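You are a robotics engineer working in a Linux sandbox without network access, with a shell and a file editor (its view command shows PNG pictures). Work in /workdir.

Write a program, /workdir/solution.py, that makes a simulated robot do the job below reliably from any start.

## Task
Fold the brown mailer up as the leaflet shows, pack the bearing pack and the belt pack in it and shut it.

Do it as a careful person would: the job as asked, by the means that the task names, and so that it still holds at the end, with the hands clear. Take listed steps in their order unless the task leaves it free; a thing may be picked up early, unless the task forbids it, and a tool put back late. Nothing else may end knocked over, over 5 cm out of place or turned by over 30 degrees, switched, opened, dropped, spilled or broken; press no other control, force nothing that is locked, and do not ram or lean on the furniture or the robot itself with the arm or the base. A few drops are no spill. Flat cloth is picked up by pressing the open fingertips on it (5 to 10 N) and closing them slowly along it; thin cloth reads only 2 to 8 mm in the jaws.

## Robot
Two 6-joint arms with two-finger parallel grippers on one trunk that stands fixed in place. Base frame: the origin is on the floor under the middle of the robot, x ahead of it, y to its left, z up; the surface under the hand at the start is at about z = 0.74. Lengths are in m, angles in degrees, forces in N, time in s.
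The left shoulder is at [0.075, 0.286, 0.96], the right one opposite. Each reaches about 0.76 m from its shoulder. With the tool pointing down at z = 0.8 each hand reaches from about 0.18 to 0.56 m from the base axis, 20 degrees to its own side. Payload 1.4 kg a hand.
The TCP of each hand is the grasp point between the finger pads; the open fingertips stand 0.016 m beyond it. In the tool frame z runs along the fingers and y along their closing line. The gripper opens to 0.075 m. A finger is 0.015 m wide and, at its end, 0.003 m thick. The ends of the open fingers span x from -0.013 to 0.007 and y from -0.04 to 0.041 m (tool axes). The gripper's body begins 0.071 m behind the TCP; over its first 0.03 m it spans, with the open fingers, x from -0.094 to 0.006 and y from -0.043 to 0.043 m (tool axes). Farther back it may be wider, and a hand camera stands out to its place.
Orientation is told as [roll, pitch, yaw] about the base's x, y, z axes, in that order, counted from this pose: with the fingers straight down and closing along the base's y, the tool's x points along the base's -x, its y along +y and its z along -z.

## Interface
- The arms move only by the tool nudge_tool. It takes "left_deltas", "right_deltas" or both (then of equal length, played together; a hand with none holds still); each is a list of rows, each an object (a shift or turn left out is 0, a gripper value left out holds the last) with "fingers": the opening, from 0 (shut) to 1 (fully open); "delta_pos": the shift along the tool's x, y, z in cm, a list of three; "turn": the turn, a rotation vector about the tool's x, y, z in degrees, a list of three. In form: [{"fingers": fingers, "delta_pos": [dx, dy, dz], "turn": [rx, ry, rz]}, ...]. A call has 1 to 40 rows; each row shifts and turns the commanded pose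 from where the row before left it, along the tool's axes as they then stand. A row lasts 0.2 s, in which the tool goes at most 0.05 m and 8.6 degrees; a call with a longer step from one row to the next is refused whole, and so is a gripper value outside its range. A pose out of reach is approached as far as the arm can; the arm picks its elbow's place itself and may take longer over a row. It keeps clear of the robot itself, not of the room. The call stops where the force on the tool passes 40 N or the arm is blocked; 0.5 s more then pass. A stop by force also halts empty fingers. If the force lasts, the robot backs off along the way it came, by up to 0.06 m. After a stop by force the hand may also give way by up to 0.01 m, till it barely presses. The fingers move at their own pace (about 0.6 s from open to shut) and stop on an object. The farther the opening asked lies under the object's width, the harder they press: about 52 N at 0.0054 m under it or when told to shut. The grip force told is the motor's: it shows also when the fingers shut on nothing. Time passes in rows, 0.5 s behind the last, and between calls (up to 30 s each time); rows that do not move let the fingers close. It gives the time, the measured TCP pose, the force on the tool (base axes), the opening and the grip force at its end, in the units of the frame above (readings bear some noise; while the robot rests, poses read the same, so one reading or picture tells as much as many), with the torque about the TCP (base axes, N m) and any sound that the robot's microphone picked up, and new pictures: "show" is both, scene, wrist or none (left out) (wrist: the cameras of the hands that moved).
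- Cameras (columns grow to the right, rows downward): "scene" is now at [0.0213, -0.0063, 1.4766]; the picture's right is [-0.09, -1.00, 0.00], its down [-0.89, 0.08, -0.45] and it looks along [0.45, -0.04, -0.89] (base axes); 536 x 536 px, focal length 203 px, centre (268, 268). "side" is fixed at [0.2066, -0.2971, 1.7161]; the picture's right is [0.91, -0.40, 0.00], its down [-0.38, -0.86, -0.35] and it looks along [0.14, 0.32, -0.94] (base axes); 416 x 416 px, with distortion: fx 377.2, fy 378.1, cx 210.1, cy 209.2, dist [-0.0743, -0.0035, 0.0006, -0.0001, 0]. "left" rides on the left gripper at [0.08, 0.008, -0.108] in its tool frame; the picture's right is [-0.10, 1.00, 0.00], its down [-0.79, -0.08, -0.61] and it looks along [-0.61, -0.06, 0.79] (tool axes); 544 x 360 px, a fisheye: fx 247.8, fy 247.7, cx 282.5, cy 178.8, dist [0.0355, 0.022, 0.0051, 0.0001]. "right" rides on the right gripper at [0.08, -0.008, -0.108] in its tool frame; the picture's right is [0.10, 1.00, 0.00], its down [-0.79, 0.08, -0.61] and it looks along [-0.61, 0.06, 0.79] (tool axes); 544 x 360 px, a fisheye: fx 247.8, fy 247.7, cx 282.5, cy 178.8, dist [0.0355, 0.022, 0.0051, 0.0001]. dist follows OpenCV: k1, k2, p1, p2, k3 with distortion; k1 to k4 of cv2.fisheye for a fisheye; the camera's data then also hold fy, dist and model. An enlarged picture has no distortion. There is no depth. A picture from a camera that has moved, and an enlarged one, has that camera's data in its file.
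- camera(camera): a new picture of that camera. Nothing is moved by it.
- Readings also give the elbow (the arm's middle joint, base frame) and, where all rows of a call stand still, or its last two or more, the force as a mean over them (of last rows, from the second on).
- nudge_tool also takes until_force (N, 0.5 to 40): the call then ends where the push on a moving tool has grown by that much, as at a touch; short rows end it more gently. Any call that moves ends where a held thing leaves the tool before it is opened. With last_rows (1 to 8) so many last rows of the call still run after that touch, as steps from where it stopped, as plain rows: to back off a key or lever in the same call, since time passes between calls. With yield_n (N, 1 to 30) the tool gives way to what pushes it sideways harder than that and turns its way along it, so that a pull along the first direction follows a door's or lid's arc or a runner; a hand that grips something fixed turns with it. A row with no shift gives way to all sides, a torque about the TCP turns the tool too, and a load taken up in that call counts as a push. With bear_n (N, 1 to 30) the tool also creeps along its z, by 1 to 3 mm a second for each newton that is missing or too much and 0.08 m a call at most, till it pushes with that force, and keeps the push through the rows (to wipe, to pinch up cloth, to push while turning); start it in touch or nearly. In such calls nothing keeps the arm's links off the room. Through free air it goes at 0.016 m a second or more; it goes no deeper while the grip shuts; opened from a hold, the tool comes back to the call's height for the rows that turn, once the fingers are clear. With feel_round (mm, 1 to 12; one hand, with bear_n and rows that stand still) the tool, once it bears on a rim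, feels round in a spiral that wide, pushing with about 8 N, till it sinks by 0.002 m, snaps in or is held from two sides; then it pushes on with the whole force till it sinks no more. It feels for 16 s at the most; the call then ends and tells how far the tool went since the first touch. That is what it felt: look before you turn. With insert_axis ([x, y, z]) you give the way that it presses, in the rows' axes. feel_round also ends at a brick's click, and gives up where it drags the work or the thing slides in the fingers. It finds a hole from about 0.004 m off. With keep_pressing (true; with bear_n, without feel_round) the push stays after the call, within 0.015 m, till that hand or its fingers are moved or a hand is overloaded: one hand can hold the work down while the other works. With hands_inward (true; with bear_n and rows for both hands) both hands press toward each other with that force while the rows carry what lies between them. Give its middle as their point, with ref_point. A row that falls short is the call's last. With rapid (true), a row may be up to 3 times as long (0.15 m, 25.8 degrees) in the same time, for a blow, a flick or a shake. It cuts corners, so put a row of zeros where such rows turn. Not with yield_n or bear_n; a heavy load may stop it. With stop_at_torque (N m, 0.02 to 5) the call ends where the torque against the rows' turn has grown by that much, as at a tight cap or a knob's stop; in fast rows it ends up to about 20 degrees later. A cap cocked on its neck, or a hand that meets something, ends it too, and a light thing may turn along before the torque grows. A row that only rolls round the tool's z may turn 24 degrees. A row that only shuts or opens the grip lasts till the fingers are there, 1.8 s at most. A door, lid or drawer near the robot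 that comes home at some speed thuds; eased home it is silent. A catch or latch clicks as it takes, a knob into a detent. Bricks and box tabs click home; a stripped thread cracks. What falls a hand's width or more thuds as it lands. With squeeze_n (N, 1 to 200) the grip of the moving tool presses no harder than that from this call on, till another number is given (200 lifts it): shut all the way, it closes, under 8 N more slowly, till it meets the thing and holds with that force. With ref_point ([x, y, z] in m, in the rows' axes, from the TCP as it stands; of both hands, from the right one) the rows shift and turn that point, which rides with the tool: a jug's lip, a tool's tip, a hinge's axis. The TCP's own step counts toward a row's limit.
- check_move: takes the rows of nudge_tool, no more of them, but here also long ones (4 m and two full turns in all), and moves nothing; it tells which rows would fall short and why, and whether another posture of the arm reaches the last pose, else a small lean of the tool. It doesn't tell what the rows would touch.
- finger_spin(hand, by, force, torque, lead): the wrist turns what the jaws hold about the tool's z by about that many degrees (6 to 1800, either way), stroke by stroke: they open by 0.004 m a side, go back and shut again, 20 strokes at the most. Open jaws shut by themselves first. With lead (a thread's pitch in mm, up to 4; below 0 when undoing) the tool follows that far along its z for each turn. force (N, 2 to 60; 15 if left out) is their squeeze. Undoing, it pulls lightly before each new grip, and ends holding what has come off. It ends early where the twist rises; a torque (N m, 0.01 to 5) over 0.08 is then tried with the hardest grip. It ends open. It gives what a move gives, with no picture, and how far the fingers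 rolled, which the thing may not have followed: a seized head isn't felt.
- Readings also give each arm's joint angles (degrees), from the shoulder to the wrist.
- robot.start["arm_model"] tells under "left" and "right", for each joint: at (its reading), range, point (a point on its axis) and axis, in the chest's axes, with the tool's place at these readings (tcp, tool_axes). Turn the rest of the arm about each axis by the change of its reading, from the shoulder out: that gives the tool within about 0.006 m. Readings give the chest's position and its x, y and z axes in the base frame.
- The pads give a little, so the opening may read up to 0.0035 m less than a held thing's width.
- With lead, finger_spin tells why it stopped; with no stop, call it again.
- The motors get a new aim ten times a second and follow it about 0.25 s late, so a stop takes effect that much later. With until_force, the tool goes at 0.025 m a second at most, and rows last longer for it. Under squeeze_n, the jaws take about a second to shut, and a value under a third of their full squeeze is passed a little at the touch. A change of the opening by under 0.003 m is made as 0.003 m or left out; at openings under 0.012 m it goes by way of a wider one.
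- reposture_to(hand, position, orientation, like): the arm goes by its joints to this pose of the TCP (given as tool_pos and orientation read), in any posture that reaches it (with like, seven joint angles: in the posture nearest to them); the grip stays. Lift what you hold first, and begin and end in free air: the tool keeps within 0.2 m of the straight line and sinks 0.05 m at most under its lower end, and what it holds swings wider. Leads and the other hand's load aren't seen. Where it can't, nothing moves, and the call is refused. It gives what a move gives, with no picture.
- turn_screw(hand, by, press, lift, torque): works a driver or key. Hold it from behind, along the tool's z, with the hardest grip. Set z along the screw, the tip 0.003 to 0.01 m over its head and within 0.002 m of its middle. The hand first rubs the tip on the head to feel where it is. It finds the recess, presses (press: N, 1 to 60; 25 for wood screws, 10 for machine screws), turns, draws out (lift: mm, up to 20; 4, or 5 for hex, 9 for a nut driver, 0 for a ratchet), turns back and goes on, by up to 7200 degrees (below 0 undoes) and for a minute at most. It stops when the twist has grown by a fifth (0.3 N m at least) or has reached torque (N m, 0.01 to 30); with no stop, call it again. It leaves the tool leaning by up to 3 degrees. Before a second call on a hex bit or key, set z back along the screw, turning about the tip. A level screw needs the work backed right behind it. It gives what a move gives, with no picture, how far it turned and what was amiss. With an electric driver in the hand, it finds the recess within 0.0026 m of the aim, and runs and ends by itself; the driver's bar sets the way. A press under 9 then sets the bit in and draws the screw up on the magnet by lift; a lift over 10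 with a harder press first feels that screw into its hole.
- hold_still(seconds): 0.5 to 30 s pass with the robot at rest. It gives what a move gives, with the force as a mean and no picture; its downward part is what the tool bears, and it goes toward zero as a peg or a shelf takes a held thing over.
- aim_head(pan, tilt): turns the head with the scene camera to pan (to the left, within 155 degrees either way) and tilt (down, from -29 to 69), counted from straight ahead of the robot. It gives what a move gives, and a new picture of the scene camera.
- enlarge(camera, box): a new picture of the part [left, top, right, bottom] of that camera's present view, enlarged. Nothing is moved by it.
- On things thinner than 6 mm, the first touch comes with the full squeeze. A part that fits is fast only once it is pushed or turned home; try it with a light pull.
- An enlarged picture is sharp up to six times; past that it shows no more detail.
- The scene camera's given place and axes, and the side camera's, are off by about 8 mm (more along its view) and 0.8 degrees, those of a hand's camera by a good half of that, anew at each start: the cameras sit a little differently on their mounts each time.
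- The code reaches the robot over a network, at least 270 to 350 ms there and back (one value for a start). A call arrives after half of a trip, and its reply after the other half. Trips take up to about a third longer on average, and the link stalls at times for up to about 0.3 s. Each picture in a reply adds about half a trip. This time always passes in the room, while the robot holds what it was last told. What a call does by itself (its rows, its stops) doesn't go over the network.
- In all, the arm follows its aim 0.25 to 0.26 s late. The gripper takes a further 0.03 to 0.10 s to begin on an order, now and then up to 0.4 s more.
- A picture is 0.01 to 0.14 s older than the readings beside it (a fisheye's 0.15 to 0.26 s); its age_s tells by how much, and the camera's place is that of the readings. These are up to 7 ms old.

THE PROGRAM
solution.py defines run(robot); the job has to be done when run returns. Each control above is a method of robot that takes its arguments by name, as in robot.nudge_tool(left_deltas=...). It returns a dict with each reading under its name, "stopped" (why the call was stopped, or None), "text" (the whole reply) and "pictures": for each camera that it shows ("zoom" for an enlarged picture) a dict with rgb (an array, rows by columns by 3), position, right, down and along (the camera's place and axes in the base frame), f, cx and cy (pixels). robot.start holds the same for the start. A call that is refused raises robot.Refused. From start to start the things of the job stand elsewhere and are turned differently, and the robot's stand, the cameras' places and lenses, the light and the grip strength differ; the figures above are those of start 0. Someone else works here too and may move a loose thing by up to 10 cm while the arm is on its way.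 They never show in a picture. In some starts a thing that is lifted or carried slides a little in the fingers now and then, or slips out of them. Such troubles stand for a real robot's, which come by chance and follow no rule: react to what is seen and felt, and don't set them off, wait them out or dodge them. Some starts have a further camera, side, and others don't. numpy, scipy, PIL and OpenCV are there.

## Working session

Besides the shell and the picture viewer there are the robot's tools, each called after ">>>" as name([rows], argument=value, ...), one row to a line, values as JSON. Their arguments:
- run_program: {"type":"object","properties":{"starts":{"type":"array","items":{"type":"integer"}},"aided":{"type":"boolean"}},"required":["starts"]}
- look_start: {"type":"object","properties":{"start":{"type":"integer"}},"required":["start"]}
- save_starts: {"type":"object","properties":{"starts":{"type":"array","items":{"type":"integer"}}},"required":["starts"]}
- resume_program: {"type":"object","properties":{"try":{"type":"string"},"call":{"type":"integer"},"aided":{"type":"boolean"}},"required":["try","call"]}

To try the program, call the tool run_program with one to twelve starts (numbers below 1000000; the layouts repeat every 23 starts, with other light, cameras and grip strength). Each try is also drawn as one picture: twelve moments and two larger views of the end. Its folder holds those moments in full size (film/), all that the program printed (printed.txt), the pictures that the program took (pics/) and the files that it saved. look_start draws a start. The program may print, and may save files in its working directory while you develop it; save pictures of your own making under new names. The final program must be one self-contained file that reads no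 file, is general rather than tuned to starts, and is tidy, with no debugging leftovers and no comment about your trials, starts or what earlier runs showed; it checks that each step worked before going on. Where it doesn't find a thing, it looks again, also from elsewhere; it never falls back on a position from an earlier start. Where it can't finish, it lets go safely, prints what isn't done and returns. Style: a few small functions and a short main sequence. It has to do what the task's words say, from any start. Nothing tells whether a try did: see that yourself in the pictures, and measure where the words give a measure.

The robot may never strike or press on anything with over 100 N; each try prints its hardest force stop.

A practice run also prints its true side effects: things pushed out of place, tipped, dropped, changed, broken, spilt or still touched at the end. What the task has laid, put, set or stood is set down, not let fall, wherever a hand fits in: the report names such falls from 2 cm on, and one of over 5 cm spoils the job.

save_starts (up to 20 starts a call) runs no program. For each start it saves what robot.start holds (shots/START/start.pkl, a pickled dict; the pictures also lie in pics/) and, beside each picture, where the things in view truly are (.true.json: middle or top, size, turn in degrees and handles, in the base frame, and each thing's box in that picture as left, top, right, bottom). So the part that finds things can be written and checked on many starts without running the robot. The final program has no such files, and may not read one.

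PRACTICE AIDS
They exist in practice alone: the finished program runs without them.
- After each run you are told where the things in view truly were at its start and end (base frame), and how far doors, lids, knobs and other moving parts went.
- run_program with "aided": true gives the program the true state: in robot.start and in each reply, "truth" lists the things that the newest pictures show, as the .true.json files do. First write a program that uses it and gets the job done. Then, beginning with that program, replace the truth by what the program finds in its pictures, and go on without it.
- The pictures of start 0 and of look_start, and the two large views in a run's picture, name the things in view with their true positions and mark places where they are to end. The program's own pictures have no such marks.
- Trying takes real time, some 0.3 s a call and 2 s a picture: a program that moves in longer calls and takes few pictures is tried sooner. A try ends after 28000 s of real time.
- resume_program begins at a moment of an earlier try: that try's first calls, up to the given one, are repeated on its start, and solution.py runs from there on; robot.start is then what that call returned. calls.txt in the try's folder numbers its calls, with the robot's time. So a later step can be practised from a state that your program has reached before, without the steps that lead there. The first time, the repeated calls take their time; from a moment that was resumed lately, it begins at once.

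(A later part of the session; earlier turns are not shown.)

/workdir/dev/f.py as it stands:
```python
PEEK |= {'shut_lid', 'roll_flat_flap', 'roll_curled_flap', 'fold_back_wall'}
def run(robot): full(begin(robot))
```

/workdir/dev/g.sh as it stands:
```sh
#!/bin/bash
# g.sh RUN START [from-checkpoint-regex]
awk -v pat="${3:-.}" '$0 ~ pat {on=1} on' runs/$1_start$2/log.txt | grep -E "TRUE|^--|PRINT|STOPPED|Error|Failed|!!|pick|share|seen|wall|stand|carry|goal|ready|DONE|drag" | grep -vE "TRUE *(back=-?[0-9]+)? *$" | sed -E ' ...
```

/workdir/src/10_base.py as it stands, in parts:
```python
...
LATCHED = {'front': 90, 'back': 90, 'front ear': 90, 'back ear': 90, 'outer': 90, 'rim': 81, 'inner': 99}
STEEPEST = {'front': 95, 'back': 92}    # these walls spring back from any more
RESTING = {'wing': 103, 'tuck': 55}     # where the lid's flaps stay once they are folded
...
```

```bash
cd /workdir; diff src_093/60_fold.py src/60_fold.py; for r in 093_start48 096_start98 094_start89; do echo $r; sed -n '/-- fold the back wall up/,/checkpoint j6/p' runs/$r/log.txt | cut -c1-120 | tail -17; grep -A8 "checkpoint pre7" runs/$r/log.txt | grep -m1 TRUE; done
```

```text
27c27
< def crease_lid(hand, holder, sail=90):
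---
> def crease_lid(hand, holder):
29,31c29,31
<     holder.press(vec(0, 88, 5), tool(90, 35, -10), HOLD, SHUT)
<     lift_edge(hand, vec(10, 110.5, 1.5), Y, 154, tool(sail, 15, 8 * sin(sail)), 42)
<     hand.leave()
---
>     holder.press(vec(0, 88, 5), tool(90, 28, -26), HOLD, SHUT)
>     lift_edge(hand, vec(10, 110.5, 1.5), Y, 154, tool(90, 18, 8), 42)
>     hand.leave(45)
72c72,73
< def fold_front_wall(hand, holder, start=25, over=162):
---
> def fold_front_wall(hand, holder):
>     start, over = np.clip(hand.fold('front') - 10, 25, 70), 162
093_start48
  [168] TRUE back=138 lid=18 backEL=-4 backER=-4
169 431s r aim [55. 25. 28.] err [  6.5 -16.4   3.2] F [ 5.  1. 18.] o 0.0 
  [170] TRUE [0.407, 0.054, 0.741] -1.0 tilt 0 back=145 lid=13 backEL=-17 backER=-17
171 434s r aim [55. 19. 20.] err [ 10.3 -17.3  -1.9] F [ 2.  6. 30.] o 0.0 
  [172] TRUE back=152 lid=1 backEL=-39 backER=-39
173 435s r aim [55. 19. 20.] err [  9.9 -19.8  -6.8] F [ 1.  5. 28.] o 0.0 
  [174] TRUE back=161 front=79 lid=-14 backEL=-67 backER=-67
175 439s r aim [55. 32. 39.] err [3.1 4.5 2.3] F [ 1. -7.  2.] o 0.0 
  [176] TRUE [0.407, 0.054, 0.742] -1.0 tilt 0 back=124 lid=-0 backEL=-38 backER=-38
177 442s r aim [55. 61. 43.] err [ 0.1 -0.7 -0.3] F [  2. -12.   3.] o 0.0 
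  [178] TRUE back=94
179 447s r aim [165.  82.  69.] err [ 0.7 -0.7 -5.4] F [-0.  9. -1.] o 0.0 
  [180] TRUE backER=-28
182 453s l aim [-208.   -0.   60.] err [-0.7 -1.1 -3.2] F [ 1. -2. -4.] o 60.4 
  [184] TRUE 
  seen [410.2  50.  742.6] -1.4 lid=1 back=93
== checkpoint j6 call 184 t 457
  [188] TRUE [0.403, 0.054, 0.742] -1.0 tilt 0 back=91 front=91
096_start98
157 395s l aim [-165.    0.   45.] err [-1.  -1.5 -2.4] F [-0. -5.  1.] o 60.2 
158 398s l aim [-165.    0.    5.] err [-4.1 -9.1 -6.5] F [-1.  4. 21.] o 60.2 
159 402s r aim [165. 218.  51.] err [-4.   0.7 -2. ] F [-1. -9.  3.] o 0.0 
160 406s r aim [ 55.  55. 173.] err [ 3.1 -2.5 -8.1] F [-1. 10.  0.] o 0.0 
  [161] TRUE [0.417, -0.006, 0.747] -2.0 tilt 3 back=77 lid=25 innerL=1 outerL=2
162 413s r aim [67. 25. 43.] err [ -2.8 -16.1   0.4] F [-2. -5.  6.] o 0.0 
  [163] TRUE [0.417, -0.006, 0.742] -2.0 tilt 0 back=138 lid=19 backEL=-4 backER=-4 outerL=-0
164 416s r aim [55. 25. 28.] err [ -0.1 -18.2   2.7] F [ 3.  5. 16.] o 0.0 
  [165] TRUE [0.417, -0.006, 0.741] -2.0 tilt 0 back=146 lid=13 backEL=-18 backER=-18
166 419s r aim [55. 19. 20.] err [  2.5 -18.5  -1.8] F [-0.  7. 27.] o 0.0 
  [167] TRUE [0.416, -0.006, 0.741] -2.0 tilt 0 back=152 front=74 lid=3 backEL=-39 backER=-39
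168 427s r aim [165.  82.  69.] err [ 0.1 -3.5 -5.9] F [-0. 10. -3.] o 0.0 
  [169] TRUE [0.416, -0.006, 0.742] -2.0 tilt 0 backEL=-26 backER=-20
171 433s l aim [-208.   -0.   60.] err [ 0.1  0.9 -2.7] F [ 1. -1. -4.] o 60.2 
  [173] TRUE 
  seen [407.5  -7.5 743.2] -2.5 lid=7 back=90 front=75
== checkpoint j6 call 173 t 436
  [177] TRUE [0.417, -0.01, 0.742] -2.0 tilt 0 back=86 front=90 lid=5
094_start89
181 467s l aim [-165.    0.   45.] err [-1.8 -5.  -2.8] F [-1. -5.  2.] o 60.2 
182 470s l aim [-165.    0.    5.] err [-3.6 -6.6 -4.1] F [-2.  2. 20.] o 60.2 
183 474s r aim [165. 218.  51.] err [-0.6  2.1 -5.9] F [ 1. -8.  2.] o 0.0 
184 478s r aim [ 55.  55. 173.] err [ 2.2  4.6 -2.5] F [-0. 10.  0.] o 0.0 
  [185] TRUE [0.392, 0.019, 0.75] 0.0 tilt 4 back=72 lid=28 innerL=1 outerL=2
186 485s r aim [67. 25. 43.] err [ -2.3 -20.6  -1.4] F [-1. -5.  6.] o 0.0 
  [187] TRUE [0.392, 0.019, 0.742] 0.0 tilt 0 back=138 lid=27 backEL=-4 backER=-4 outerL=-0
188 487s r aim [55. 25. 28.] err [ -1.5 -20.5   4.3] F [ 1.  6. 14.] o 0.0 
  [189] TRUE [0.392, 0.019, 0.741] 0.0 tilt 0 back=145 lid=16 backEL=-17 backER=-17
190 490s r aim [55. 19. 20.] err [  2.1 -21.8  -1.8] F [ 1.  9. 28.] o 0.0 
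  [191] TRUE back=152 front=66 lid=8 backEL=-37 backER=-37
192 498s r aim [165.  82.  69.] err [ 0.6  0.2 -1.5] F [-0.  8. -2.] o 0.0 
  [193] TRUE [0.392, 0.019, 0.742] 0.0 tilt 0 backEL=-24 backER=-18
195 504s l aim [-208.    0.   60.] err [ 0.5 -4.6 -4.3] F [ 1. -1. -4.] o 60.2 
  [197] TRUE 
  seen [389.5  10.4 745.9] -0.6 lid=14 back=90 front=69
== checkpoint j6 call 197 t 508
  [201] TRUE [0.391, 0.016, 0.742] 1.0 tilt 0 back=87 front=90 lid=13
```

```bash
cd /workdir; sed -i "s/STEEPEST = {'front': 95, 'back': 92}/STEEPEST = {'front': 95, 'back': 95}/" src/10_base.py; echo "def run(robot): full(begin(robot))" > dev/f.py; grep -n "shot(" dev/common.py; sed -i '/if isinstance(hand, Hand): shot(hand.cell, \*PEEK_AT)/d' dev/common.py; python3 dev/mk.py dev/f.py
```

```text
27:        if name in PEEK or name in SPLIT: shot(self.cell, *PEEK_AT)
45:    if cell.box: shot(cell, *PEEK_AT)
56:    if isinstance(hand, Hand): shot(hand.cell, *PEEK_AT)
```

>>> run_program(starts=[82,83,91,101], aided=true)

```text
start 82: the program ran to its end; ended at 1605 s after 563 calls; force stops 0; side effects: none; picture: runs/097_start82/film.png
truly, at the start (base frame, m): brown mailer middle [0.376, -0.375, 0.741], turned -149.0 degrees; bearing pack middle [0.556, -0.075, 0.748], turned -106.0 degrees; brown mailer inside top [0.378, -0.379, 0.743], turned -149.0 degrees; belt pack middle [0.14, -0.555, 0.748], turned -167.0 degrees; brown mailer right inner wall middle [0.22, -0.468, 0.741], turned to 0.0 degrees (shut 90.0, open 0.0); brown mailer right wall top middle [0.247, -0.452, 0.741], turned to 0.0 degrees (shut 90.0, open 0.0); brown mailer right back ear middle [0.325, -0.499, 0.741], turned to 0.0 degrees (shut 90.0, open 0.0); brown mailer right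 lid wing middle [0.375, -0.564, 0.741], turned to 0.0 degrees (shut 90.0, open 0.0); brown mailer right outer wall middle [0.275, -0.435, 0.741], turned to -0.0 degrees (shut 90.0, open 0.0); brown mailer right front ear middle [0.242, -0.362, 0.741], turned to -0.0 degrees (shut 90.0, open 0.0); brown mailer back wall middle [0.418, -0.445, 0.741], turned to -0.0 degrees (shut 90.0, open 0.0); brown mailer lid middle [0.459, -0.514, 0.741], turned to -0.0 degrees (shut 90.0, open 0.0); brown mailer tuck flap middle [0.498, -0.579, 0.741], turned to -0.0 degrees (shut 90.0, open 0.0); brown mailer front wall middle [0.334, -0.305, 0.741], turned to 0.0 degrees (shut 90.0, open 0.0); brown mailer left lid wing middle [0.543, -0.464, 0.741], turned to 0.0 degrees (shut 90.0, open 0.0)
truly, at the end (base frame, m): brown mailer middle [0.412, -0.125, 0.741], turned -94.0 degrees; bearing pack middle [0.428, -0.1, 0.751], turned 174.0 degrees; brown mailer inside top [0.416, -0.125, 0.743], turned -94.0 degrees; belt pack middle [0.42, -0.159, 0.751], turned -8.0 degrees; brown mailer right wall top middle [0.406, -0.21, 0.8], turned to 80.6 degrees (shut 90.0, open 0.0); brown mailer right front ear middle [0.377, -0.208, 0.769], turned to 89.5 degrees (shut 90.0, open 0.0); brown mailer right inner wall middle [0.406, -0.206, 0.772], turned to 98.6 degrees (shut 90.0, open 0.0); brown mailer right outer wall middle [0.405, -0.213, 0.771], turned to 89.6 degrees (shut 90.0, open 0.0); brown mailer front wall middle [0.36, -0.121, 0.77], turned to 90.7 degrees (shut 90.0, open 0.0); brown mailer right lid wing middle [0.458, -0.227, 0.851], turned to 0.6 degrees (shut 90.0, open 0.0); brown mailer tuck flap middle [0.449, -0.128, 0.918], turned to 49.5 degrees (shut 90.0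, open 0.0); brown mailer lid middle [0.466, -0.129, 0.85], turned to -1.6 degrees (shut 90.0, open 0.0); brown mailer right back ear middle [0.435, -0.212, 0.769], turned to 89.5 degrees (shut 90.0, open 0.0); brown mailer back wall middle [0.465, -0.129, 0.771], turned to 90.0 degrees (shut 90.0, open 0.0); brown mailer left wall top middle [0.419, -0.04, 0.8], turned to 81.7 degrees (shut 90.0, open 0.0); brown mailer left front ear middle [0.39, -0.038, 0.769], turned to 89.5 degrees (shut 90.0, open 0.0)
truly, parts that move: brown mailer right inner wall turns from 90 (shut) to 0 (open) degrees: 0 at the start, 0 to 112.3 on the way, 98.6 at the end; brown mailer right wall top turns from 90 (shut) to 0 (open) degrees: 0 at the start, -0.4 to 97.9 on the way, 80.6 at the end; brown mailer right back ear turns from 90 (shut) to 0 (open) degrees: 0 at the start, -32.3 to 172 on the way, 89.5 at the end; brown mailer right lid wing turns from 90 (shut) to 0 (open) degrees: 0 at the start, 0 to 1.2 on the way, 0.6 at the end; brown mailer right outer wall turns from 90 (shut) to 0 (open) degrees: -0 at the start, -0 to 90.4 on the way, 89.6 at the end; brown mailer right front ear turns from 90 (shut) to 0 (open) degrees: -0 at the start, -27.9 to 163.8 on the way, 89.5 at the end; brown mailer back wall turns from 90 (shut) to 0 (open) degrees: -0 at the start, -1.6 to 150.8 on the way, 90 at the end; brown mailer lid turns from 90 (shut) to 0 (open) degrees: -0 at the start, -11.9 to 26.2 on the way, -1.6 at the end

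start 83: the program ran to its end; ended at 1095 s after 381 calls; force stops 0; side effects: none; picture: runs/097_start83/film.png
truly, at the start (base frame, m): brown mailer middle [0.401, -0.29, 0.741], turned 178.0 degrees; bearing pack middle [0.498, -0.088, 0.748], turned 67.0 degrees; brown mailer inside top [0.4, -0.294, 0.743], turned 178.0 degrees; belt pack middle [0.211, -0.596, 0.748], turned 73.0 degrees; brown mailer right inner wall middle [0.219, -0.284, 0.741], turned to 0.0 degrees (shut 90.0, open 0.0); brown mailer right wall top middle [0.251, -0.285, 0.741], turned to 0.0 degrees (shut 90.0, open 0.0); brown mailer right outer wall middle [0.283, -0.286, 0.741], turned to -0.0 degrees (shut 90.0, open 0.0); brown mailer right back ear middle [0.29, -0.367, 0.741], turned to 0.0 degrees (shut 90.0, open 0.0); brown mailer right front ear middle [0.295, -0.207, 0.741], turned to -0.0 degrees (shut 90.0, open 0.0); brown mailer right lid wing middle [0.298, -0.449, 0.741], turned to 0.0 degrees (shut 90.0, open 0.0); brown mailer back wall middle [0.398, -0.371, 0.741], turned to -0.0 degrees (shut 90.0, open 0.0); brown mailer front wall middle [0.403, -0.209, 0.741], turned to 0.0 degrees (shut 90.0, open 0.0); brown mailer lid middle [0.396, -0.451, 0.741], turned to -0.0 degrees (shut 90.0, open 0.0); brown mailer tuck flap middle [0.393, -0.527, 0.741], turned to -0.0 degrees (shut 90.0, open 0.0); brown mailer left back ear middle [0.506, -0.373, 0.741], turned to 0.0 degrees (shut 90.0, open 0.0); brown mailer left outer wall middle [0.518, -0.293, 0.741], turned to -0.0 degrees (shut 90.0, open 0.0)
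truly, at the end (base frame, m): brown mailer middle [0.395, -0.098, 0.741], turned -93.0 degrees; bearing pack middle [0.397, -0.071, 0.751], turned 0.0 degrees; brown mailer inside top [0.399, -0.098, 0.743], turned -93.0 degrees; belt pack middle [0.394, -0.126, 0.751], turned -180.0 degrees; brown mailer right wall top middle [0.39, -0.183, 0.8], turned to 81.6 degrees (shut 90.0, open 0.0); brown mailer right front ear middle [0.361, -0.182, 0.769], turned to 89.5 degrees (shut 90.0, open 0.0); brown mailer right outer wall middle [0.39, -0.187, 0.771], turned to 89.6 degrees (shut 90.0, open 0.0); brown mailer right inner wall middle [0.391, -0.18, 0.772], turned to 97.6 degrees (shut 90.0, open 0.0); brown mailer right lid wing middle [0.392, -0.17, 0.777], turned to 103.2 degrees (shut 90.0, open 0.0); brown mailer right back ear middle [0.419, -0.185, 0.769], turned to 89.5 degrees (shut 90.0, open 0.0); brown mailer front wall middle [0.342, -0.096, 0.77], turned to 89.1 degrees (shut 90.0, open 0.0); brown mailer tuck flap middle [0.345, -0.096, 0.769], turned to 88.2 degrees (shut 90.0, open 0.0); brown mailer lid middle [0.395, -0.098, 0.797], turned to 91.3 degrees (shut 90.0, open 0.0); brown mailer back wall middle [0.446, -0.101, 0.771], turned to 91.3 degrees (shut 90.0, open 0.0); brown mailer left lid wing middle [0.399, -0.026, 0.777], turned to 103.3 degrees (shut 90.0, open 0.0); brown mailer left wall top middle [0.399, -0.013, 0.8], turned to 81.7 degrees (shut 90.0, open 0.0)
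truly, parts that move: brown mailer right inner wall turns from 90 (shut) to 0 (open) degrees: 0 at the start, 0 to 105.9 on the way, 97.6 at the end; brown mailer right wall top turns from 90 (shut) to 0 (open) degrees: 0 at the start, -0.1 to 99 on the way, 81.6 at the end; brown mailer right outer wall turns from 90 (shut) to 0 (open) degrees: -0 at the start, -0.3 to 90.4 on the way, 89.6 at the end; brown mailer right back ear turns from 90 (shut) to 0 (open) degrees: 0 at the start, -34.1 to 171.6 on the way, 89.5 at the end; brown mailer right front ear turns from 90 (shut) to 0 (open) degrees: -0 at the start, -28.1 to 164.3 on the way, 89.5 at the end; brown mailer right lid wing turns from 90 (shut) to 0 (open) degrees: 0 at the start, -0.5 to 172 on the way, 103.2 at the end; brown mailer back wall turns from 90 (shut) to 0 (open) degrees: -0 at the start, -1.2 to 151.3 on the way, 91.3 at the end; brown mailer front wall turns from 90 (shut) to 0 (open) degrees: 0 at the start, 0 to 147.7 on the way, 89.1 at the end

start 91: the program ran to its end; ended at 1410 s after 488 calls; force stops 0; side effects: none; picture: runs/097_start91/film.png
truly, at the start (base frame, m): brown mailer middle [0.454, -0.398, 0.741], turned 84.0 degrees; bearing pack middle [0.601, -0.064, 0.748], turned -46.0 degrees; brown mailer inside top [0.45, -0.398, 0.743], turned 84.0 degrees; belt pack middle [0.171, -0.508, 0.748], turned 102.0 degrees; brown mailer left lid wing middle [0.284, -0.48, 0.741], turned to 0.0 degrees (shut 90.0, open 0.0); brown mailer left back ear middle [0.364, -0.498, 0.741], turned to 0.0 degrees (shut 90.0, open 0.0); brown mailer tuck flap middle [0.218, -0.375, 0.741], turned to -0.0 degrees (shut 90.0, open 0.0); brown mailer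 left inner wall middle [0.436, -0.579, 0.741], turned to 0.0 degrees (shut 90.0, open 0.0); brown mailer left wall top middle [0.439, -0.548, 0.741], turned to 0.0 degrees (shut 90.0, open 0.0); brown mailer lid middle [0.294, -0.382, 0.741], turned to -0.0 degrees (shut 90.0, open 0.0); brown mailer left outer wall middle [0.443, -0.515, 0.741], turned to -0.0 degrees (shut 90.0, open 0.0); brown mailer back wall middle [0.373, -0.39, 0.741], turned to -0.0 degrees (shut 90.0, open 0.0); brown mailer left front ear middle [0.523, -0.514, 0.741], turned to -0.0 degrees (shut 90.0, open 0.0); brown mailer right lid wing middle [0.303, -0.285, 0.741], turned to 0.0 degrees (shut 90.0, open 0.0); leaflet middle [0.588, -0.674, 0.873], turned -139.0 degrees; brown mailer right back ear middle [0.386, -0.283, 0.741], turned to 0.0 degrees (shut 90.0, open 0.0)
truly, at the end (base frame, m): brown mailer middle [0.413, -0.144, 0.741], turned -90.0 degrees; bearing pack middle [0.406, -0.113, 0.751], turned 0.0 degrees; brown mailer inside top [0.417, -0.144, 0.743], turned -90.0 degrees; belt pack middle [0.41, -0.17, 0.751], turned -179.0 degrees; brown mailer right front ear middle [0.383, -0.229, 0.769], turned to 89.5 degrees (shut 90.0, open 0.0); brown mailer right wall top middle [0.413, -0.229, 0.8], turned to 82.1 degrees (shut 90.0, open 0.0); brown mailer right outer wall middle [0.413, -0.232, 0.771], turned to 89.6 degrees (shut 90.0, open 0.0); brown mailer right inner wall middle [0.413, -0.225, 0.772], turned to 97.1 degrees (shut 90.0, open 0.0); brown mailer right lid wing middle [0.414, -0.216, 0.777], turned to 103.3 degrees (shut 90.0, open 0.0); brown mailer right back ear middle [0.442, -0.229, 0.769], turned to 89.5 degrees (shut 90.0, open 0.0); brown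 mailer front wall middle [0.36, -0.144, 0.77], turned to 89.1 degrees (shut 90.0, open 0.0); brown mailer tuck flap middle [0.363, -0.144, 0.769], turned to 88.3 degrees (shut 90.0, open 0.0); brown mailer left front ear middle [0.383, -0.058, 0.769], turned to 89.4 degrees (shut 90.0, open 0.0); brown mailer left wall top middle [0.413, -0.058, 0.8], turned to 84.9 degrees (shut 90.0, open 0.0); brown mailer lid middle [0.413, -0.144, 0.797], turned to 91.3 degrees (shut 90.0, open 0.0); brown mailer left outer wall middle [0.413, -0.055, 0.771], turned to 89.5 degrees (shut 90.0, open 0.0)
truly, parts that move: brown mailer left lid wing turns from 90 (shut) to 0 (open) degrees: 0 at the start, -0.8 to 172 on the way, 103.3 at the end; brown mailer left back ear turns from 90 (shut) to 0 (open) degrees: 0 at the start, -32 to 161.9 on the way, 89.5 at the end; brown mailer tuck flap turns from 90 (shut) to 0 (open) degrees: -0 at the start, -0.6 to 115.8 on the way, 88.3 at the end; brown mailer left inner wall turns from 90 (shut) to 0 (open) degrees: 0 at the start, 0 to 101.1 on the way, 94.3 at the end; brown mailer left wall top turns from 90 (shut) to 0 (open) degrees: 0 at the start, -1.1 to 99.4 on the way, 84.9 at the end; brown mailer lid turns from 90 (shut) to 0 (open) degrees: -0 at the start, -15.1 to 91.3 on the way, 91.3 at the end; brown mailer left outer wall turns from 90 (shut) to 0 (open) degrees: -0 at the start, -0.3 to 90.4 on the way, 89.5 at the end; brown mailer back wall turns from 90 (shut) to 0 (open) degrees: -0 at the start, -1.3 to 150.6 on the way, 91.3 at the end

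start 101: the program ran to its end; ended at 1043 s after 375 calls; force stops 0; side effects: none; picture: runs/097_start101/film.png
truly, at the start (base frame, m): brown mailer middle [0.417, -0.083, 0.741], turned -117.0 degrees; bearing pack middle [0.398, 0.228, 0.748], turned 30.0 degrees; brown mailer inside top [0.42, -0.085, 0.743], turned -117.0 degrees; belt pack middle [0.336, -0.34, 0.748], turned -109.0 degrees; brown mailer right inner wall middle [0.334, -0.244, 0.741], turned to 0.0 degrees (shut 90.0, open 0.0); brown mailer right wall top middle [0.348, -0.216, 0.741], turned to 0.0 degrees (shut 90.0, open 0.0); brown mailer right outer wall middle [0.363, -0.187, 0.741], turned to -0.0 degrees (shut 90.0, open 0.0); brown mailer right front ear middle [0.296, -0.142, 0.741], turned to -0.0 degrees (shut 90.0, open 0.0); brown mailer left front ear middle [0.394, 0.05, 0.741], turned to -0.0 degrees (shut 90.0, open 0.0); brown mailer right back ear middle [0.439, -0.215, 0.741], turned to 0.0 degrees (shut 90.0, open 0.0); brown mailer front wall middle [0.344, -0.046, 0.741], turned to 0.0 degrees (shut 90.0, open 0.0); brown mailer right lid wing middle [0.516, -0.244, 0.741], turned to 0.0 degrees (shut 90.0, open 0.0); brown mailer left outer wall middle [0.47, 0.022, 0.741], turned to -0.0 degrees (shut 90.0, open 0.0); brown mailer back wall middle [0.489, -0.12, 0.741], turned to -0.0 degrees (shut 90.0, open 0.0); brown mailer left wall top middle [0.485, 0.051, 0.741], turned to 0.0 degrees (shut 90.0, open 0.0); brown mailer left inner wall middle [0.499, 0.079, 0.741], turned to 0.0 degrees (shut 90.0, open 0.0)
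truly, at the end (base frame, m): brown mailer middle [0.427, -0.061, 0.741], turned -82.0 degrees; bearing pack middle [0.431, -0.03, 0.751], turned 8.0 degrees; brown mailer inside top [0.431, -0.06, 0.743], turned -82.0 degrees; belt pack middle [0.432, -0.086, 0.751], turned 8.0 degrees; silicone sock middle [0.323, 0.448, 0.75], turned -90.0 degrees; brown mailer right front ear middle [0.409, -0.149, 0.769], turned to 89.5 degrees (shut 90.0, open 0.0); brown mailer right wall top middle [0.438, -0.145, 0.8], turned to 83.0 degrees (shut 90.0, open 0.0); brown mailer right outer wall middle [0.439, -0.149, 0.771], turned to 89.6 degrees (shut 90.0, open 0.0); brown mailer right inner wall middle [0.438, -0.141, 0.772], turned to 96.2 degrees (shut 90.0, open 0.0); brown mailer right lid wing middle [0.437, -0.132, 0.777], turned to 103.2 degrees (shut 90.0, open 0.0); brown mailer front wall middle [0.374, -0.068, 0.77], turned to 89.2 degrees (shut 90.0, open 0.0); brown mailer tuck flap middle [0.377, -0.067, 0.769], turned to 88.0 degrees (shut 90.0, open 0.0); brown mailer right back ear middle [0.467, -0.141, 0.769], turned to 89.5 degrees (shut 90.0, open 0.0); brown mailer lid middle [0.427, -0.061, 0.797], turned to 91.5 degrees (shut 90.0, open 0.0); brown mailer left wall top middle [0.416, 0.024, 0.8], turned to 84.9 degrees (shut 90.0, open 0.0); brown mailer left front ear middle [0.386, 0.02, 0.769], turned to 89.4 degrees (shut 90.0, open 0.0)
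truly, parts that move: brown mailer right inner wall turns from 90 (shut) to 0 (open) degrees: 0 at the start, 0 to 107.1 on the way, 96.2 at the end; brown mailer right wall top turns from 90 (shut) to 0 (open) degrees: 0 at the start, -0.2 to 98 on the way, 83 at the end; brown mailer right outer wall turns from 90 (shut) to 0 (open) degrees: -0 at the start, -0 to 89.9 on the way, 89.6 at the end; brown mailer right front ear turns from 90 (shut) to 0 (open) degrees: -0 at the start, -25.7 to 165 on the way, 89.5 at the end; brown mailer left front ear turns from 90 (shut) to 0 (open) degrees: -0 at the start, -25.7 to 165.1 on the way, 89.4 at the end; brown mailer right back ear turns from 90 (shut) to 0 (open) degrees: 0 at the start, -32.6 to 172 on the way, 89.5 at the end; brown mailer front wall turns from 90 (shut) to 0 (open) degrees: 0 at the start, 0 to 146.9 on the way, 89.2 at the end; brown mailer right lid wing turns from 90 (shut) to 0 (open) degrees: 0 at the start, -0.8 to 172 on the way, 103.2 at the end
```

```bash
cd /workdir; for s in 82 83 91 101; do echo == $s; grep -E "PRINT|STOPPED|Error|ALL DONE" runs/097_start$s/log.txt | cut -c1-170; echo "carries $(grep -c '^  carry' runs/097_start$s/log.txt) drags $(grep -c '^  drag' runs/097_start$s/log.txt)"; done; W=140 dev/g.sh 097 82 | grep -v "^ goal" | sed -n '1,175p' | cut -c1-140
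```

```text
== 82
PRINT crease the lid: a move was cut short: stopped in row 10 (left hand): the arm was blocked (hand on something outside); the commanded pose is now the measured one
PRINT lift the front wall: the result is not as it should be
PRINT bearing pack: the bearing pack is not where it was
PRINT fold the wings: the mailer could not be brought to its place
STOPPED + n], **kw)
    if s.t > CAP and k != 'enlarge': raise TimeoutError('cap')
TimeoutError: cap
carries 26 drags 5
== 83
PRINT crease the lid: a move was cut short: stopped in row 10 (left hand): the arm was blocked (hand on something outside); the commanded pose is now the measured one
ALL DONE 380 1093s
carries 5 drags 4
== 91
PRINT crease the lid: a move was cut short: stopped in row 10 (left hand): the arm was blocked (hand on something outside); the commanded pose is now the measured one
ALL DONE 487 1408s
carries 8 drags 12
== 101
PRINT shut the lid: the result is not as it should be
ALL DONE 374 1041s
carries 2 drags 3
 [3] TRUE [0.376, -0.375, 0.741] -59.0 tilt 0 back=-0
 ready [ 378.4 -376.7 742.7] -59 edge 337 inward -45 end -374 {'belt pack': (array([ 144., -558.]), 104), 'bearing pack': (array([557., -78.
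 wall draw nearer
 pick belt pack 1 33 [ 141.2 -553.6]
 pick bearing pack 1 33 [555.6 -78.5]
 drag 1 (417-499j) (440-241j)
 [63] TRUE [0.367, -0.165, 0.742] -44.0 tilt 0 back=-0
 seen [ 367.7 -167.6 742.7] -44.0 
 drag 1 (384-266j) (363-245j)
 [68] TRUE [0.355, -0.149, 0.742] -45.0 tilt 0 back=0
 seen [ 356.1 -151.6 742.7] -44.4 
-- crease the lid crease_lid 1 9
-- crease the lid crease_lid 1 9
 !! 94 stopped in row 10 (left hand): the arm was blocked (hand on something outside); the commanded pose is now the measured one []
PRINT crease the lid: a move was cut short: stopped in row 10 (left hand): the arm was blocked (hand on something outside); the commanded po
 [98] TRUE [0.354, -0.148, 0.742] -45.0 tilt 0 back=0
 seen [ 356.8 -149.8 743.3] -44.5 lid=-0
-- crease the lid crease_lid 1 9
 [108] TRUE back=-0 lid=9
 seen [ 356.3 -149.5 743.3] -44.5 lid=8
 drag 1 (446-280j) (557-167j)
 [113] TRUE [0.392, -0.117, 0.742] -35.0 tilt 1 
 seen [ 393.7 -119.1 743.3] -35.1 
 drag 1 (511-275j) (570-208j)
 [120] TRUE [0.404, -0.105, 0.742] -27.0 tilt 0 
 seen [ 405.5 -107.6 743.3] -26.4 
-- raise the back wall raise_back_wall 1 7
 [129] TRUE [0.401, -0.101, 0.742] -31.0 tilt 0 
 seen [ 402.9 -103.2 743.3] -30.5 lid=12 back=20
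-- lift the front wall lift_front_wall -1 20
 [140] TRUE [0.408, -0.104, 0.742] -35.0 tilt 0 front=8
 seen [ 410.4 -106. 743.3] -34.5 back=16 front=7
PRINT lift the front wall: the result is not as it should be
-- lift the front wall lift_front_wall -1 20
 [151] TRUE [0.411, -0.104, 0.742] -36.0 tilt 0 front=30
 seen [ 412.9 -106.3 743.3] -35.7 front=29
 drag 1 (350-246j) (425-351j)
 [156] TRUE [0.435, -0.181, 0.742] -20.0 tilt 0 front=28
 seen [ 437.3 -182.8 743.3] -19.7 lid=5 back=20
-- fold the front wall up fold_front_wall -1 20
 [166] TRUE front=80 frontEL=-24 frontER=-24
 seen [ 437.6 -182.9 743.3] -19.6 front=81 frontER=-26 frontEL=-24
 carry
 [173] TRUE [0.424, -0.184, 0.742] -14.0 tilt 0 
 seen [ 426.5 -186.6 743.3] -14.0 
-- fold the back wall up fold_back_wall 1 5
 [185] TRUE front=75 lid=10 tuck=1 backER=-14
 seen [ 426.4 -185.7 743.3] -14.2 lid=13 back=87 front=75
-- fold two ears in fold_ears 1 9
 [189] TRUE [0.421, -0.184, 0.742] -14.0 tilt 0 back=85 front=91 backEL=-19
 seen [ 423. -185.9 743.3] -13.7 lid=13 back=84
 stand lid up 84 13
 [206] TRUE [0.421, -0.183, 0.742] -13.0 tilt 0 front=80 backER=90 frontER=88
 seen [ 423.9 -184.6 743.3] -13.2 back=72 front=80 frontER=88 backER=90
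 carry
 [213] TRUE [0.409, -0.144, 0.741] 5.0 tilt 0 
 seen [ 411.3 -146. 743.3] 4.9 
-- fold two ears in fold_ears -1 13
 [217] TRUE [0.403, -0.144, 0.742] 4.0 tilt 0 back=74 front=92 lid=-1 backEL=-18
 seen [ 404.8 -145.3 743.3] 4.7 lid=-0 back=75
 [230] TRUE [0.402, -0.143, 0.741] 5.0 tilt 0 front=80 frontEL=87
 seen [ 404.6 -144.5 743.3] 4.9 back=66 frontEL=88 backEL=90
 carry
 [237] TRUE [0.429, -0.163, 0.742] -14.0 tilt 0 
 seen [ 431.4 -165.2 743.3] -13.9 back=72 backEL=84
-- lift a side flap lift_side_flap 1 8
 [241] TRUE [0.425, -0.163, 0.742] -14.0 tilt 1 back=72 front=91 backEL=83
 seen [ 427.6 -164.6 743.3] -13.0 
 [250] TRUE [0.434, -0.156, 0.741] -12.0 tilt 0 front=80 innerR=1 outerR=32 rimR=1
 seen [ 435.8 -157.5 743.3] -11.8 outerR=33
-- roll a side wall in roll_side_wall 1 7
 [255] TRUE [0.43, -0.155, 0.742] -11.0 tilt 0 back=73 front=92
 seen [ 431.9 -156. 743.3] -10.9 lid=-0 back=74 outerR=32 rimR=0 innerR=2
 stand lid up 74 -0
 !! 263 stopped in row 5 (right hand): the held thing left the tool; the commanded pose is now the measured one row 5 (right hand): the held
 !! 266 stopped in row 5 (right hand): the held thing left the tool; the commanded pose is now the measured one row 5 (right hand): the held
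 [274] TRUE [0.424, -0.162, 0.742] -13.0 tilt 1 back=82 front=91 innerR=64 rimR=52
 seen [ 427.3 -163. 743.3] -12.2 lid=-1 back=82 outerR=51 rimR=55 innerR=60
 stand lid up 82 -1
 !! 288 None ['heard: click, click']
 [294] TRUE [0.427, -0.165, 0.741] -12.0 tilt 0 frontER=90 innerR=99 outerR=90 rimR=80
 seen [ 429.3 -166. 743.3] -12.1 outerR=90 rimR=81 innerR=99
-- lift a side flap lift_side_flap -1 20
 [298] TRUE [0.421, -0.163, 0.742] -13.0 tilt 0 back=88
 seen [ 423.3 -164.3 743.3] -13.1 
 [307] TRUE [0.422, -0.168, 0.741] -14.0 tilt 0 innerL=1 rimL=1
 seen [ 424.6 -169.4 743.3] -13.2 outerL=34
 carry
 [314] TRUE [0.465, -0.147, 0.741] 15.0 tilt 0 outerL=32
 seen [ 467.1 -148.3 743.3] 15.2 
-- roll a side wall in roll_side_wall -1 8
 [319] TRUE [0.46, -0.148, 0.741] 15.0 tilt 0 back=88
 seen [ 461.7 -149.2 743.3] 14.8 lid=-2 back=90 outerL=31 rimL=3 innerL=-3
 !! 322 stopped in row 5 (left hand): the held thing left the tool; the commanded pose is now the measured one row 5 (left hand): the held t
 !! 329 None ['heard: click, click']
 [335] TRUE [0.457, -0.142, 0.741] 15.0 tilt 0 frontEL=90 outerL=90 rimL=81
 seen [ 459.5 -143.1 743.3] 15.6 outerL=90 rimL=81 innerL=99
 [347] TRUE innerL=98
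-- belt pack reach_berths 1 20
 pick belt pack 1 33 [ 284. -732.]
 seen [ 459.5 -143.2 743.3] 15.7 
 seen [ 459.2 -143.2 743.3] 15.7 
-- bearing pack reach_berths 1 20
 pick bearing pack 1 33 [ 391.3 -762.2]
PRINT bearing pack: the bearing pack is not where it was
 seen [ 459.3 -143.2 743.3] 15.7 
-- bearing pack reach_berths 1 20
 pick bearing pack 1 33 [ 326.2 -688.2]
 seen [ 459.2 -143.1 743.3] 15.7 
 seen [ 459.3 -143.2 743.3] 15.7 
 carry
 [400] TRUE [0.404, -0.116, 0.741] -5.0 tilt 0 
 seen [ 406.3 -118.3 743.3] -4.6 
-- fold the tuck flap fold_tuck -1 8
 [404] TRUE [0.398, -0.115, 0.741] -5.0 tilt 0 back=90
 seen [ 399.9 -116.5 743.3] -4.5 
 [417] TRUE [0.398, -0.11, 0.741] -4.0 tilt 0 backEL=90
 seen [ 399.7 -111.9 743.3] -4.3 lid=2 tuck=38
 seen [ 399.7 -112. 743.3] -4.2 tuck=55
 carry
 [425] TRUE [0.414, -0.123, 0.741] -5.0 tilt 0 
 seen [ 415.7 -124.8 743.3] -4.4 
 carry
 [432] TRUE [0.414, -0.123, 0.741] -4.0 tilt 0 
 seen [ 416.1 -125.1 743.3] -3.7 
 carry
 [439] TRUE [0.41, -0.122, 0.741] -4.0 tilt 0 
 seen [ 411.9 -123.4 743.3] -3.9 
 carry
 seen [ 412.2 -124.1 743.3] -3.4 
 carry
 [453] TRUE [0.412, -0.123, 0.741] -4.0 tilt 0 
 seen [ 413.8 -124.9 743.3] -4.2 
 carry
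 [460] TRUE [0.411, -0.122, 0.741] -3.0 tilt 0 
 seen [ 413.1 -123.7 743.3] -3.3 
 carry
 [467] TRUE [0.407, -0.122, 0.741] -4.0 tilt 0 
 seen [ 409.5 -124. 743.3] -3.5 
 carry
 [474] TRUE [0.412, -0.122, 0.741] -4.0 tilt 0 
 seen [ 414.4 -123.9 743.3] -4.1 
 carry
 [481] TRUE [0.411, -0.121, 0.741] -4.0 tilt 0 
 seen [ 413.5 -123.2 743.3] -3.3 
 carry
 [488] TRUE [0.412, -0.123, 0.741] -4.0 tilt 0 
 seen [ 414. -124.3 743.3] -3.7 
 carry
 [495] TRUE [0.41, -0.122, 0.741] -4.0 tilt 0 
 seen [ 411.6 -124. 743.3] -3.7 
 carry
 seen [ 412.5 -124.1 743.3] -3.4 
 carry
 [509] TRUE [0.411, -0.122, 0.741] -4.0 tilt 0 
 seen [ 412.8 -124.2 743.3] -3.8 
 carry
 [516] TRUE [0.412, -0.122, 0.741] -3.0 tilt 0 
 seen [ 414. -123.4 743.3] -3.0 
 carry
 [523] TRUE [0.409, -0.123, 0.741] -3.0 tilt 0 
 seen [ 410.7 -124.9 743.3] -3.2 
 carry
 [530] TRUE [0.411, -0.122, 0.741] -3.0 tilt 0 
 seen [ 413.5 -123.8 743.3] -3.2 
PRINT fold the wings: the mailer could not be brought to its place
 seen [ 413.6 -123.8 743.3] -3.2 lid=-1
 carry
 [540] TRUE [0.412, -0.124, 0.741] -4.0 tilt 0 
 seen [ 413.8 -125.6 743.3] -4.0 
 carry
 [547] TRUE [0.413, -0.125, 0.741] -4.0 tilt 0 
 seen [ 415.1 -126.5 743.3] -3.9 
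 carry
 [554] TRUE [0.411, -0.125, 0.741] -4.0 tilt 0 
```

```bash
cd /workdir && cat src/47_plan.py && cat src/80_jobs.py
```

```text
# ---------------------------------------------------------------- choosing where to work

Method = namedtuple('Method', 'work side sequels', defaults=((),))      # a sequel must be done in the same place
Frames = namedtuple('Frames', 'origin axes')
ENOUGH, AMPLE = 4, 8


def stacked(boxes):
    return Frames(np.array([box.origin for box in boxes]), np.array([box.axes for box in boxes]))


def frames_at(cell, places, turns):
    """Frames on the table at the places, with their X along the turns."""
    return Frames(raised(places, cell.box.origin[2]), Rotation.from_rotvec(np.angle(turns)[:, None] * Z).as_matrix())


def frame_of(frames, index):
    return Box(frames.origin[index], bearing(*frames.axes[index, :2, 1]))


def rehearse(method):
    """The ways that a method sends the hand at work and its helper, but for those that are near others."""
    frame = Box((0, 0, 0), 90, {'back': 85, 'lid': 6})
    hands, chosen = (Rehearsal(method.side, frame), Rehearsal(-method.side, frame)), []
    method.work(*hands)
    for hand in hands:
        marks = np.array([way.tip + vec([0, 0, 0], [0, 0, -HAND], [100, 0, -128]) @ way.tool.T + 10 * way.force for way in hand.ways])
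        apart = np.full(len(marks), np.inf)
        while apart.max(initial=0) > 35:
            chosen.append((hand.side, hand.ways[apart.argmax()]))
            apart = np.minimum(apart, np.linalg.norm(marks - marks[apart.argmax()], axis=2).max(1))
    return chosen


def comfort(cell, method, frames):
    """For each of some places of the mailer, how much the hands have to spare in a method, in degrees or 3 mm."""
    table = cell.table
    worst = np.max([comfort(cell, sequel, frames) for sequel in method.sequels] or [np.full(len(frames.origin), 20.0)], 0)
    for side, way in rehearse(method):
        left = np.flatnonzero(worst > -10)
        arm, way = cell.arms[side], placed(Frames(frames.origin[left], frames.axes[left]), side, way)
        points = arm.outline(way, arm.inverse(way.tip, way.tool))
        room = np.minimum(table.room(flat(points), points[..., 2] - cell.box.origin[2]).min(0), table.from_end(flat(points[-2:])).min(0) - 65)
        if np.any(way.force[:, 2] < -3):
            room = np.minimum(room, table.depth(flat(way.tip)) + 4)
        worst[left] = np.min([worst[left], arm.margin(way), room / 3], 0)
    return worst


def best_method(cell, methods):
    """The method that the hands can do best where the mailer lies now, and its comfort."""
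    comforts = [comfort(cell, method, stacked([cell.box]))[0] for method in methods]
    return methods[np.argmax(comforts)], max(comforts)


def best_place(cell, jobs):
    """A place for the mailer that serves the first job and many of the next, and is not far to go.  Also tells how many."""
    table, box = cell.table, cell.box
    depth, along, turn = (part.ravel() for part in np.meshgrid(np.arange(5, 330, 10), np.arange(100, 800, 20), np.arange(-180, 180, 10)))
    origins, turns = (table.edge + depth + 1j * (table.end + along)) * table.inward, table.inward * np.exp(1j * np.radians(turn - 90))
    centres = origins + turns * flat(box.middle())
    free = (np.min([room_for(cell, centres + turns * point) for point in footprint(box)], 0) > 16) & (table.depth(centres) > 45)
    frames, distance = frames_at(cell, origins[free], turns[free]), way_to_go(centres[free], turns[free], box)
    best, worst, left = (-np.inf, None, 0), np.full(free.sum(), 14.0), np.arange(free.sum())
    for count, job in enumerate(jobs, 1):
        some = Frames(frames.origin[left], frames.axes[left])
        worst[left] = np.minimum(worst[left], np.max([comfort(cell, method, some) for method in job.methods], 0))
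        left = left[worst[left] > (ENOUGH if count == 1 else AMPLE - 1)]
        if not len(left):
            break
        scores = 150 * count + 40 * worst[left] - distance[left]
        index = left[scores.argmax()]
        best = max(best, (scores.max(), index, count))
    if not best[2]:
        raise Failed('there is no place on the table where both hands reach the mailer')
    return frame_of(frames, best[1]).changed(folds=box.folds), best[2]


def carry_toward(cell, goal):
    """Takes the mailer by its front wall and slides it toward the goal, as far as the better hand can.
    Till the back wall is up the grip is low, which sets the floor down if the mailer has rocked."""
    lower = -27 * Z * (cell.box.folds['back'] < 50)
    shift = np.r_[(goal.origin - cell.box.origin)[:2], wrap(goal.heading - cell.box.heading)]
    frames = [cell.box.changed(share * shift) for share in np.linspace(0, 1, 13)]
    paths = {side: [placed(frame, side, on_front_wall(lower)) for frame in frames] for side in SIDES}
    spare = {side: np.minimum.accumulate([cell.arms[side].margin(way) for way in paths[side]]) for side in SIDES}
    side = max(SIDES, key=lambda side: np.clip(spare[side], 0, AMPLE).sum())
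    count = max(1, (spare[side] > 1).sum())
    hold_front_wall(Hand(cell, side), 0, lower)
    cell.move(side, *paths[side][:count], pace=15)
    cell.box = frames[count - 1]
    release_front_wall(Hand(cell, side), lower)
    cell.track()


def bring_within_reach(cell, jobs):
    """Moves the mailer, if need be, to where the first job can be done, and returns the method for it."""
    can_carry, too_late = cell.box.folds.get('front', 0) > 60, cell.box.is_settled(('wing', RIGHT)) and cell.box.folds['lid'] > 15
    if best_method(cell, jobs[0].methods)[1] < ENOUGH + can_carry and not too_late:
        goal, count = best_place(cell, jobs)
        for stroke in range(16):
            least = np.minimum.accumulate([best_method(cell, job.methods)[1] for job in jobs[:count]])
            if least[-1] > ENOUGH + 1 or least[0] > ENOUGH and (stroke > 8 or way_to_go(*centre_and_turn(cell.box), goal) < 20):
                break
            (carry_toward if can_carry else drag_toward)(cell, goal)
        else:
            raise Failed('the mailer could not be brought to its place')
    return best_method(cell, jobs[0].methods)[0]


# ---------------------------------------------------------------- the job

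def fold(cell, jobs):
    """Does the first of the jobs, and tells whether its creases stand as they should."""
    job, method = jobs[0], bring_within_reach(cell, jobs)
    method.work(Hand(cell, method.side), Hand(cell, -method.side))
    cell.box = cell.box.changed(folds={name: angle for name, angle in job.folds.items() if not cell.box.is_settled(name)})
    cell.track(*job.folds)
    return all(cell.box.folds[name] >= least for name, least in job.least.items())


def shut(cell, jobs):
    if fold(cell, jobs) and is_lid_down(cell):
        return True
    cell.box = cell.box.changed(folds={'lid': 52, 'tuck': RESTING['tuck']})
    cell.track('lid')
    return False


Job = namedtuple('Job', 'name methods folds least do', defaults=({}, {}, fold))


def either_hand(work, sequels=()):
    return [Method(work, side, sequels) for side in SIDES]


JOBS = [
    Job('make room', [], do=make_room),
    Job('look closely', [], do=look_closely),
    Job('crease the lid', either_hand(crease_lid), {'lid': 9}, {'lid': 5}),
    Job('raise the back wall', either_hand(raise_back_wall), {'back': 22}, {'back': 10}),
    Job('lift the front wall', either_hand(lift_front_wall), {'front': 35}, {'front': 20}),
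    Job('fold the front wall up', either_hand(fold_front_wall), {'front': 80, **{('front ear', side): -25 for side in SIDES}}, {'front': 68}),
    Job('fold the back wall up', either_hand(fold_back_wall), {'back': 85, 'lid': 4}, {'back': 68}),
    *[Job('fold two ears in', [Method(fold_ears, side)], {('front ear', side): 85, ('back ear', side): 85},
          {('front ear', side): 68, ('back ear', side): 68}) for side in SIDES],
    *[job for side in SIDES for job in (
        Job('lift a side flap', [Method(lift_side_flap, side)], {('outer', side): 30}, {('outer', side): 16}),
        Job('roll a side wall in', [Method(roll_side_wall, side, [Method(roll_curled_flap, side)])], {('outer', side): 50, ('rim', side): 50, ('inner', side): 60},
            {('inner', side): LATCHED['inner']}))],
    *[Job(name, either_hand(reach_berths), do=stow) for name in PACKS],
    Job('fold the tuck flap', either_hand(fold_tuck), {'tuck': 50}, {'tuck': RESTING['tuck']}),
    Job('fold the wings', either_hand(fold_wings, either_hand(shut_lid)), {'lid': 24}, {('wing', side): RESTING['wing'] for side in SIDES}),
    Job('shut the lid', either_hand(shut_lid), {'lid': 90}, do=shut),
]


def persist(cell, jobs):
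    """Does the first of the jobs, anew if need be."""
    job = jobs[0]
    for attempt in range(4):
        try:
            if job.do(cell, jobs):
                return
            print(f'{job.name}: the result is not as it should be')
        except Failed as trouble:
            print(f'{job.name}: {trouble}')
            cell.withdraw()
            cell.track(*job.folds)
    raise Failed('it did not work in four attempts')


def run(robot):
    cell, jobs = Cell(robot), list(JOBS)
    try:
        get_ready(cell)
        while jobs:
            persist(cell, jobs)
            jobs.pop(0)
        print('The mailer is folded, packed and shut.')
    except (Failed, robot.Refused) as trouble:
        cell.withdraw()
        print(f'Stopped: {trouble}.  Not done: {"; ".join(job.name for job in jobs)}.')
```

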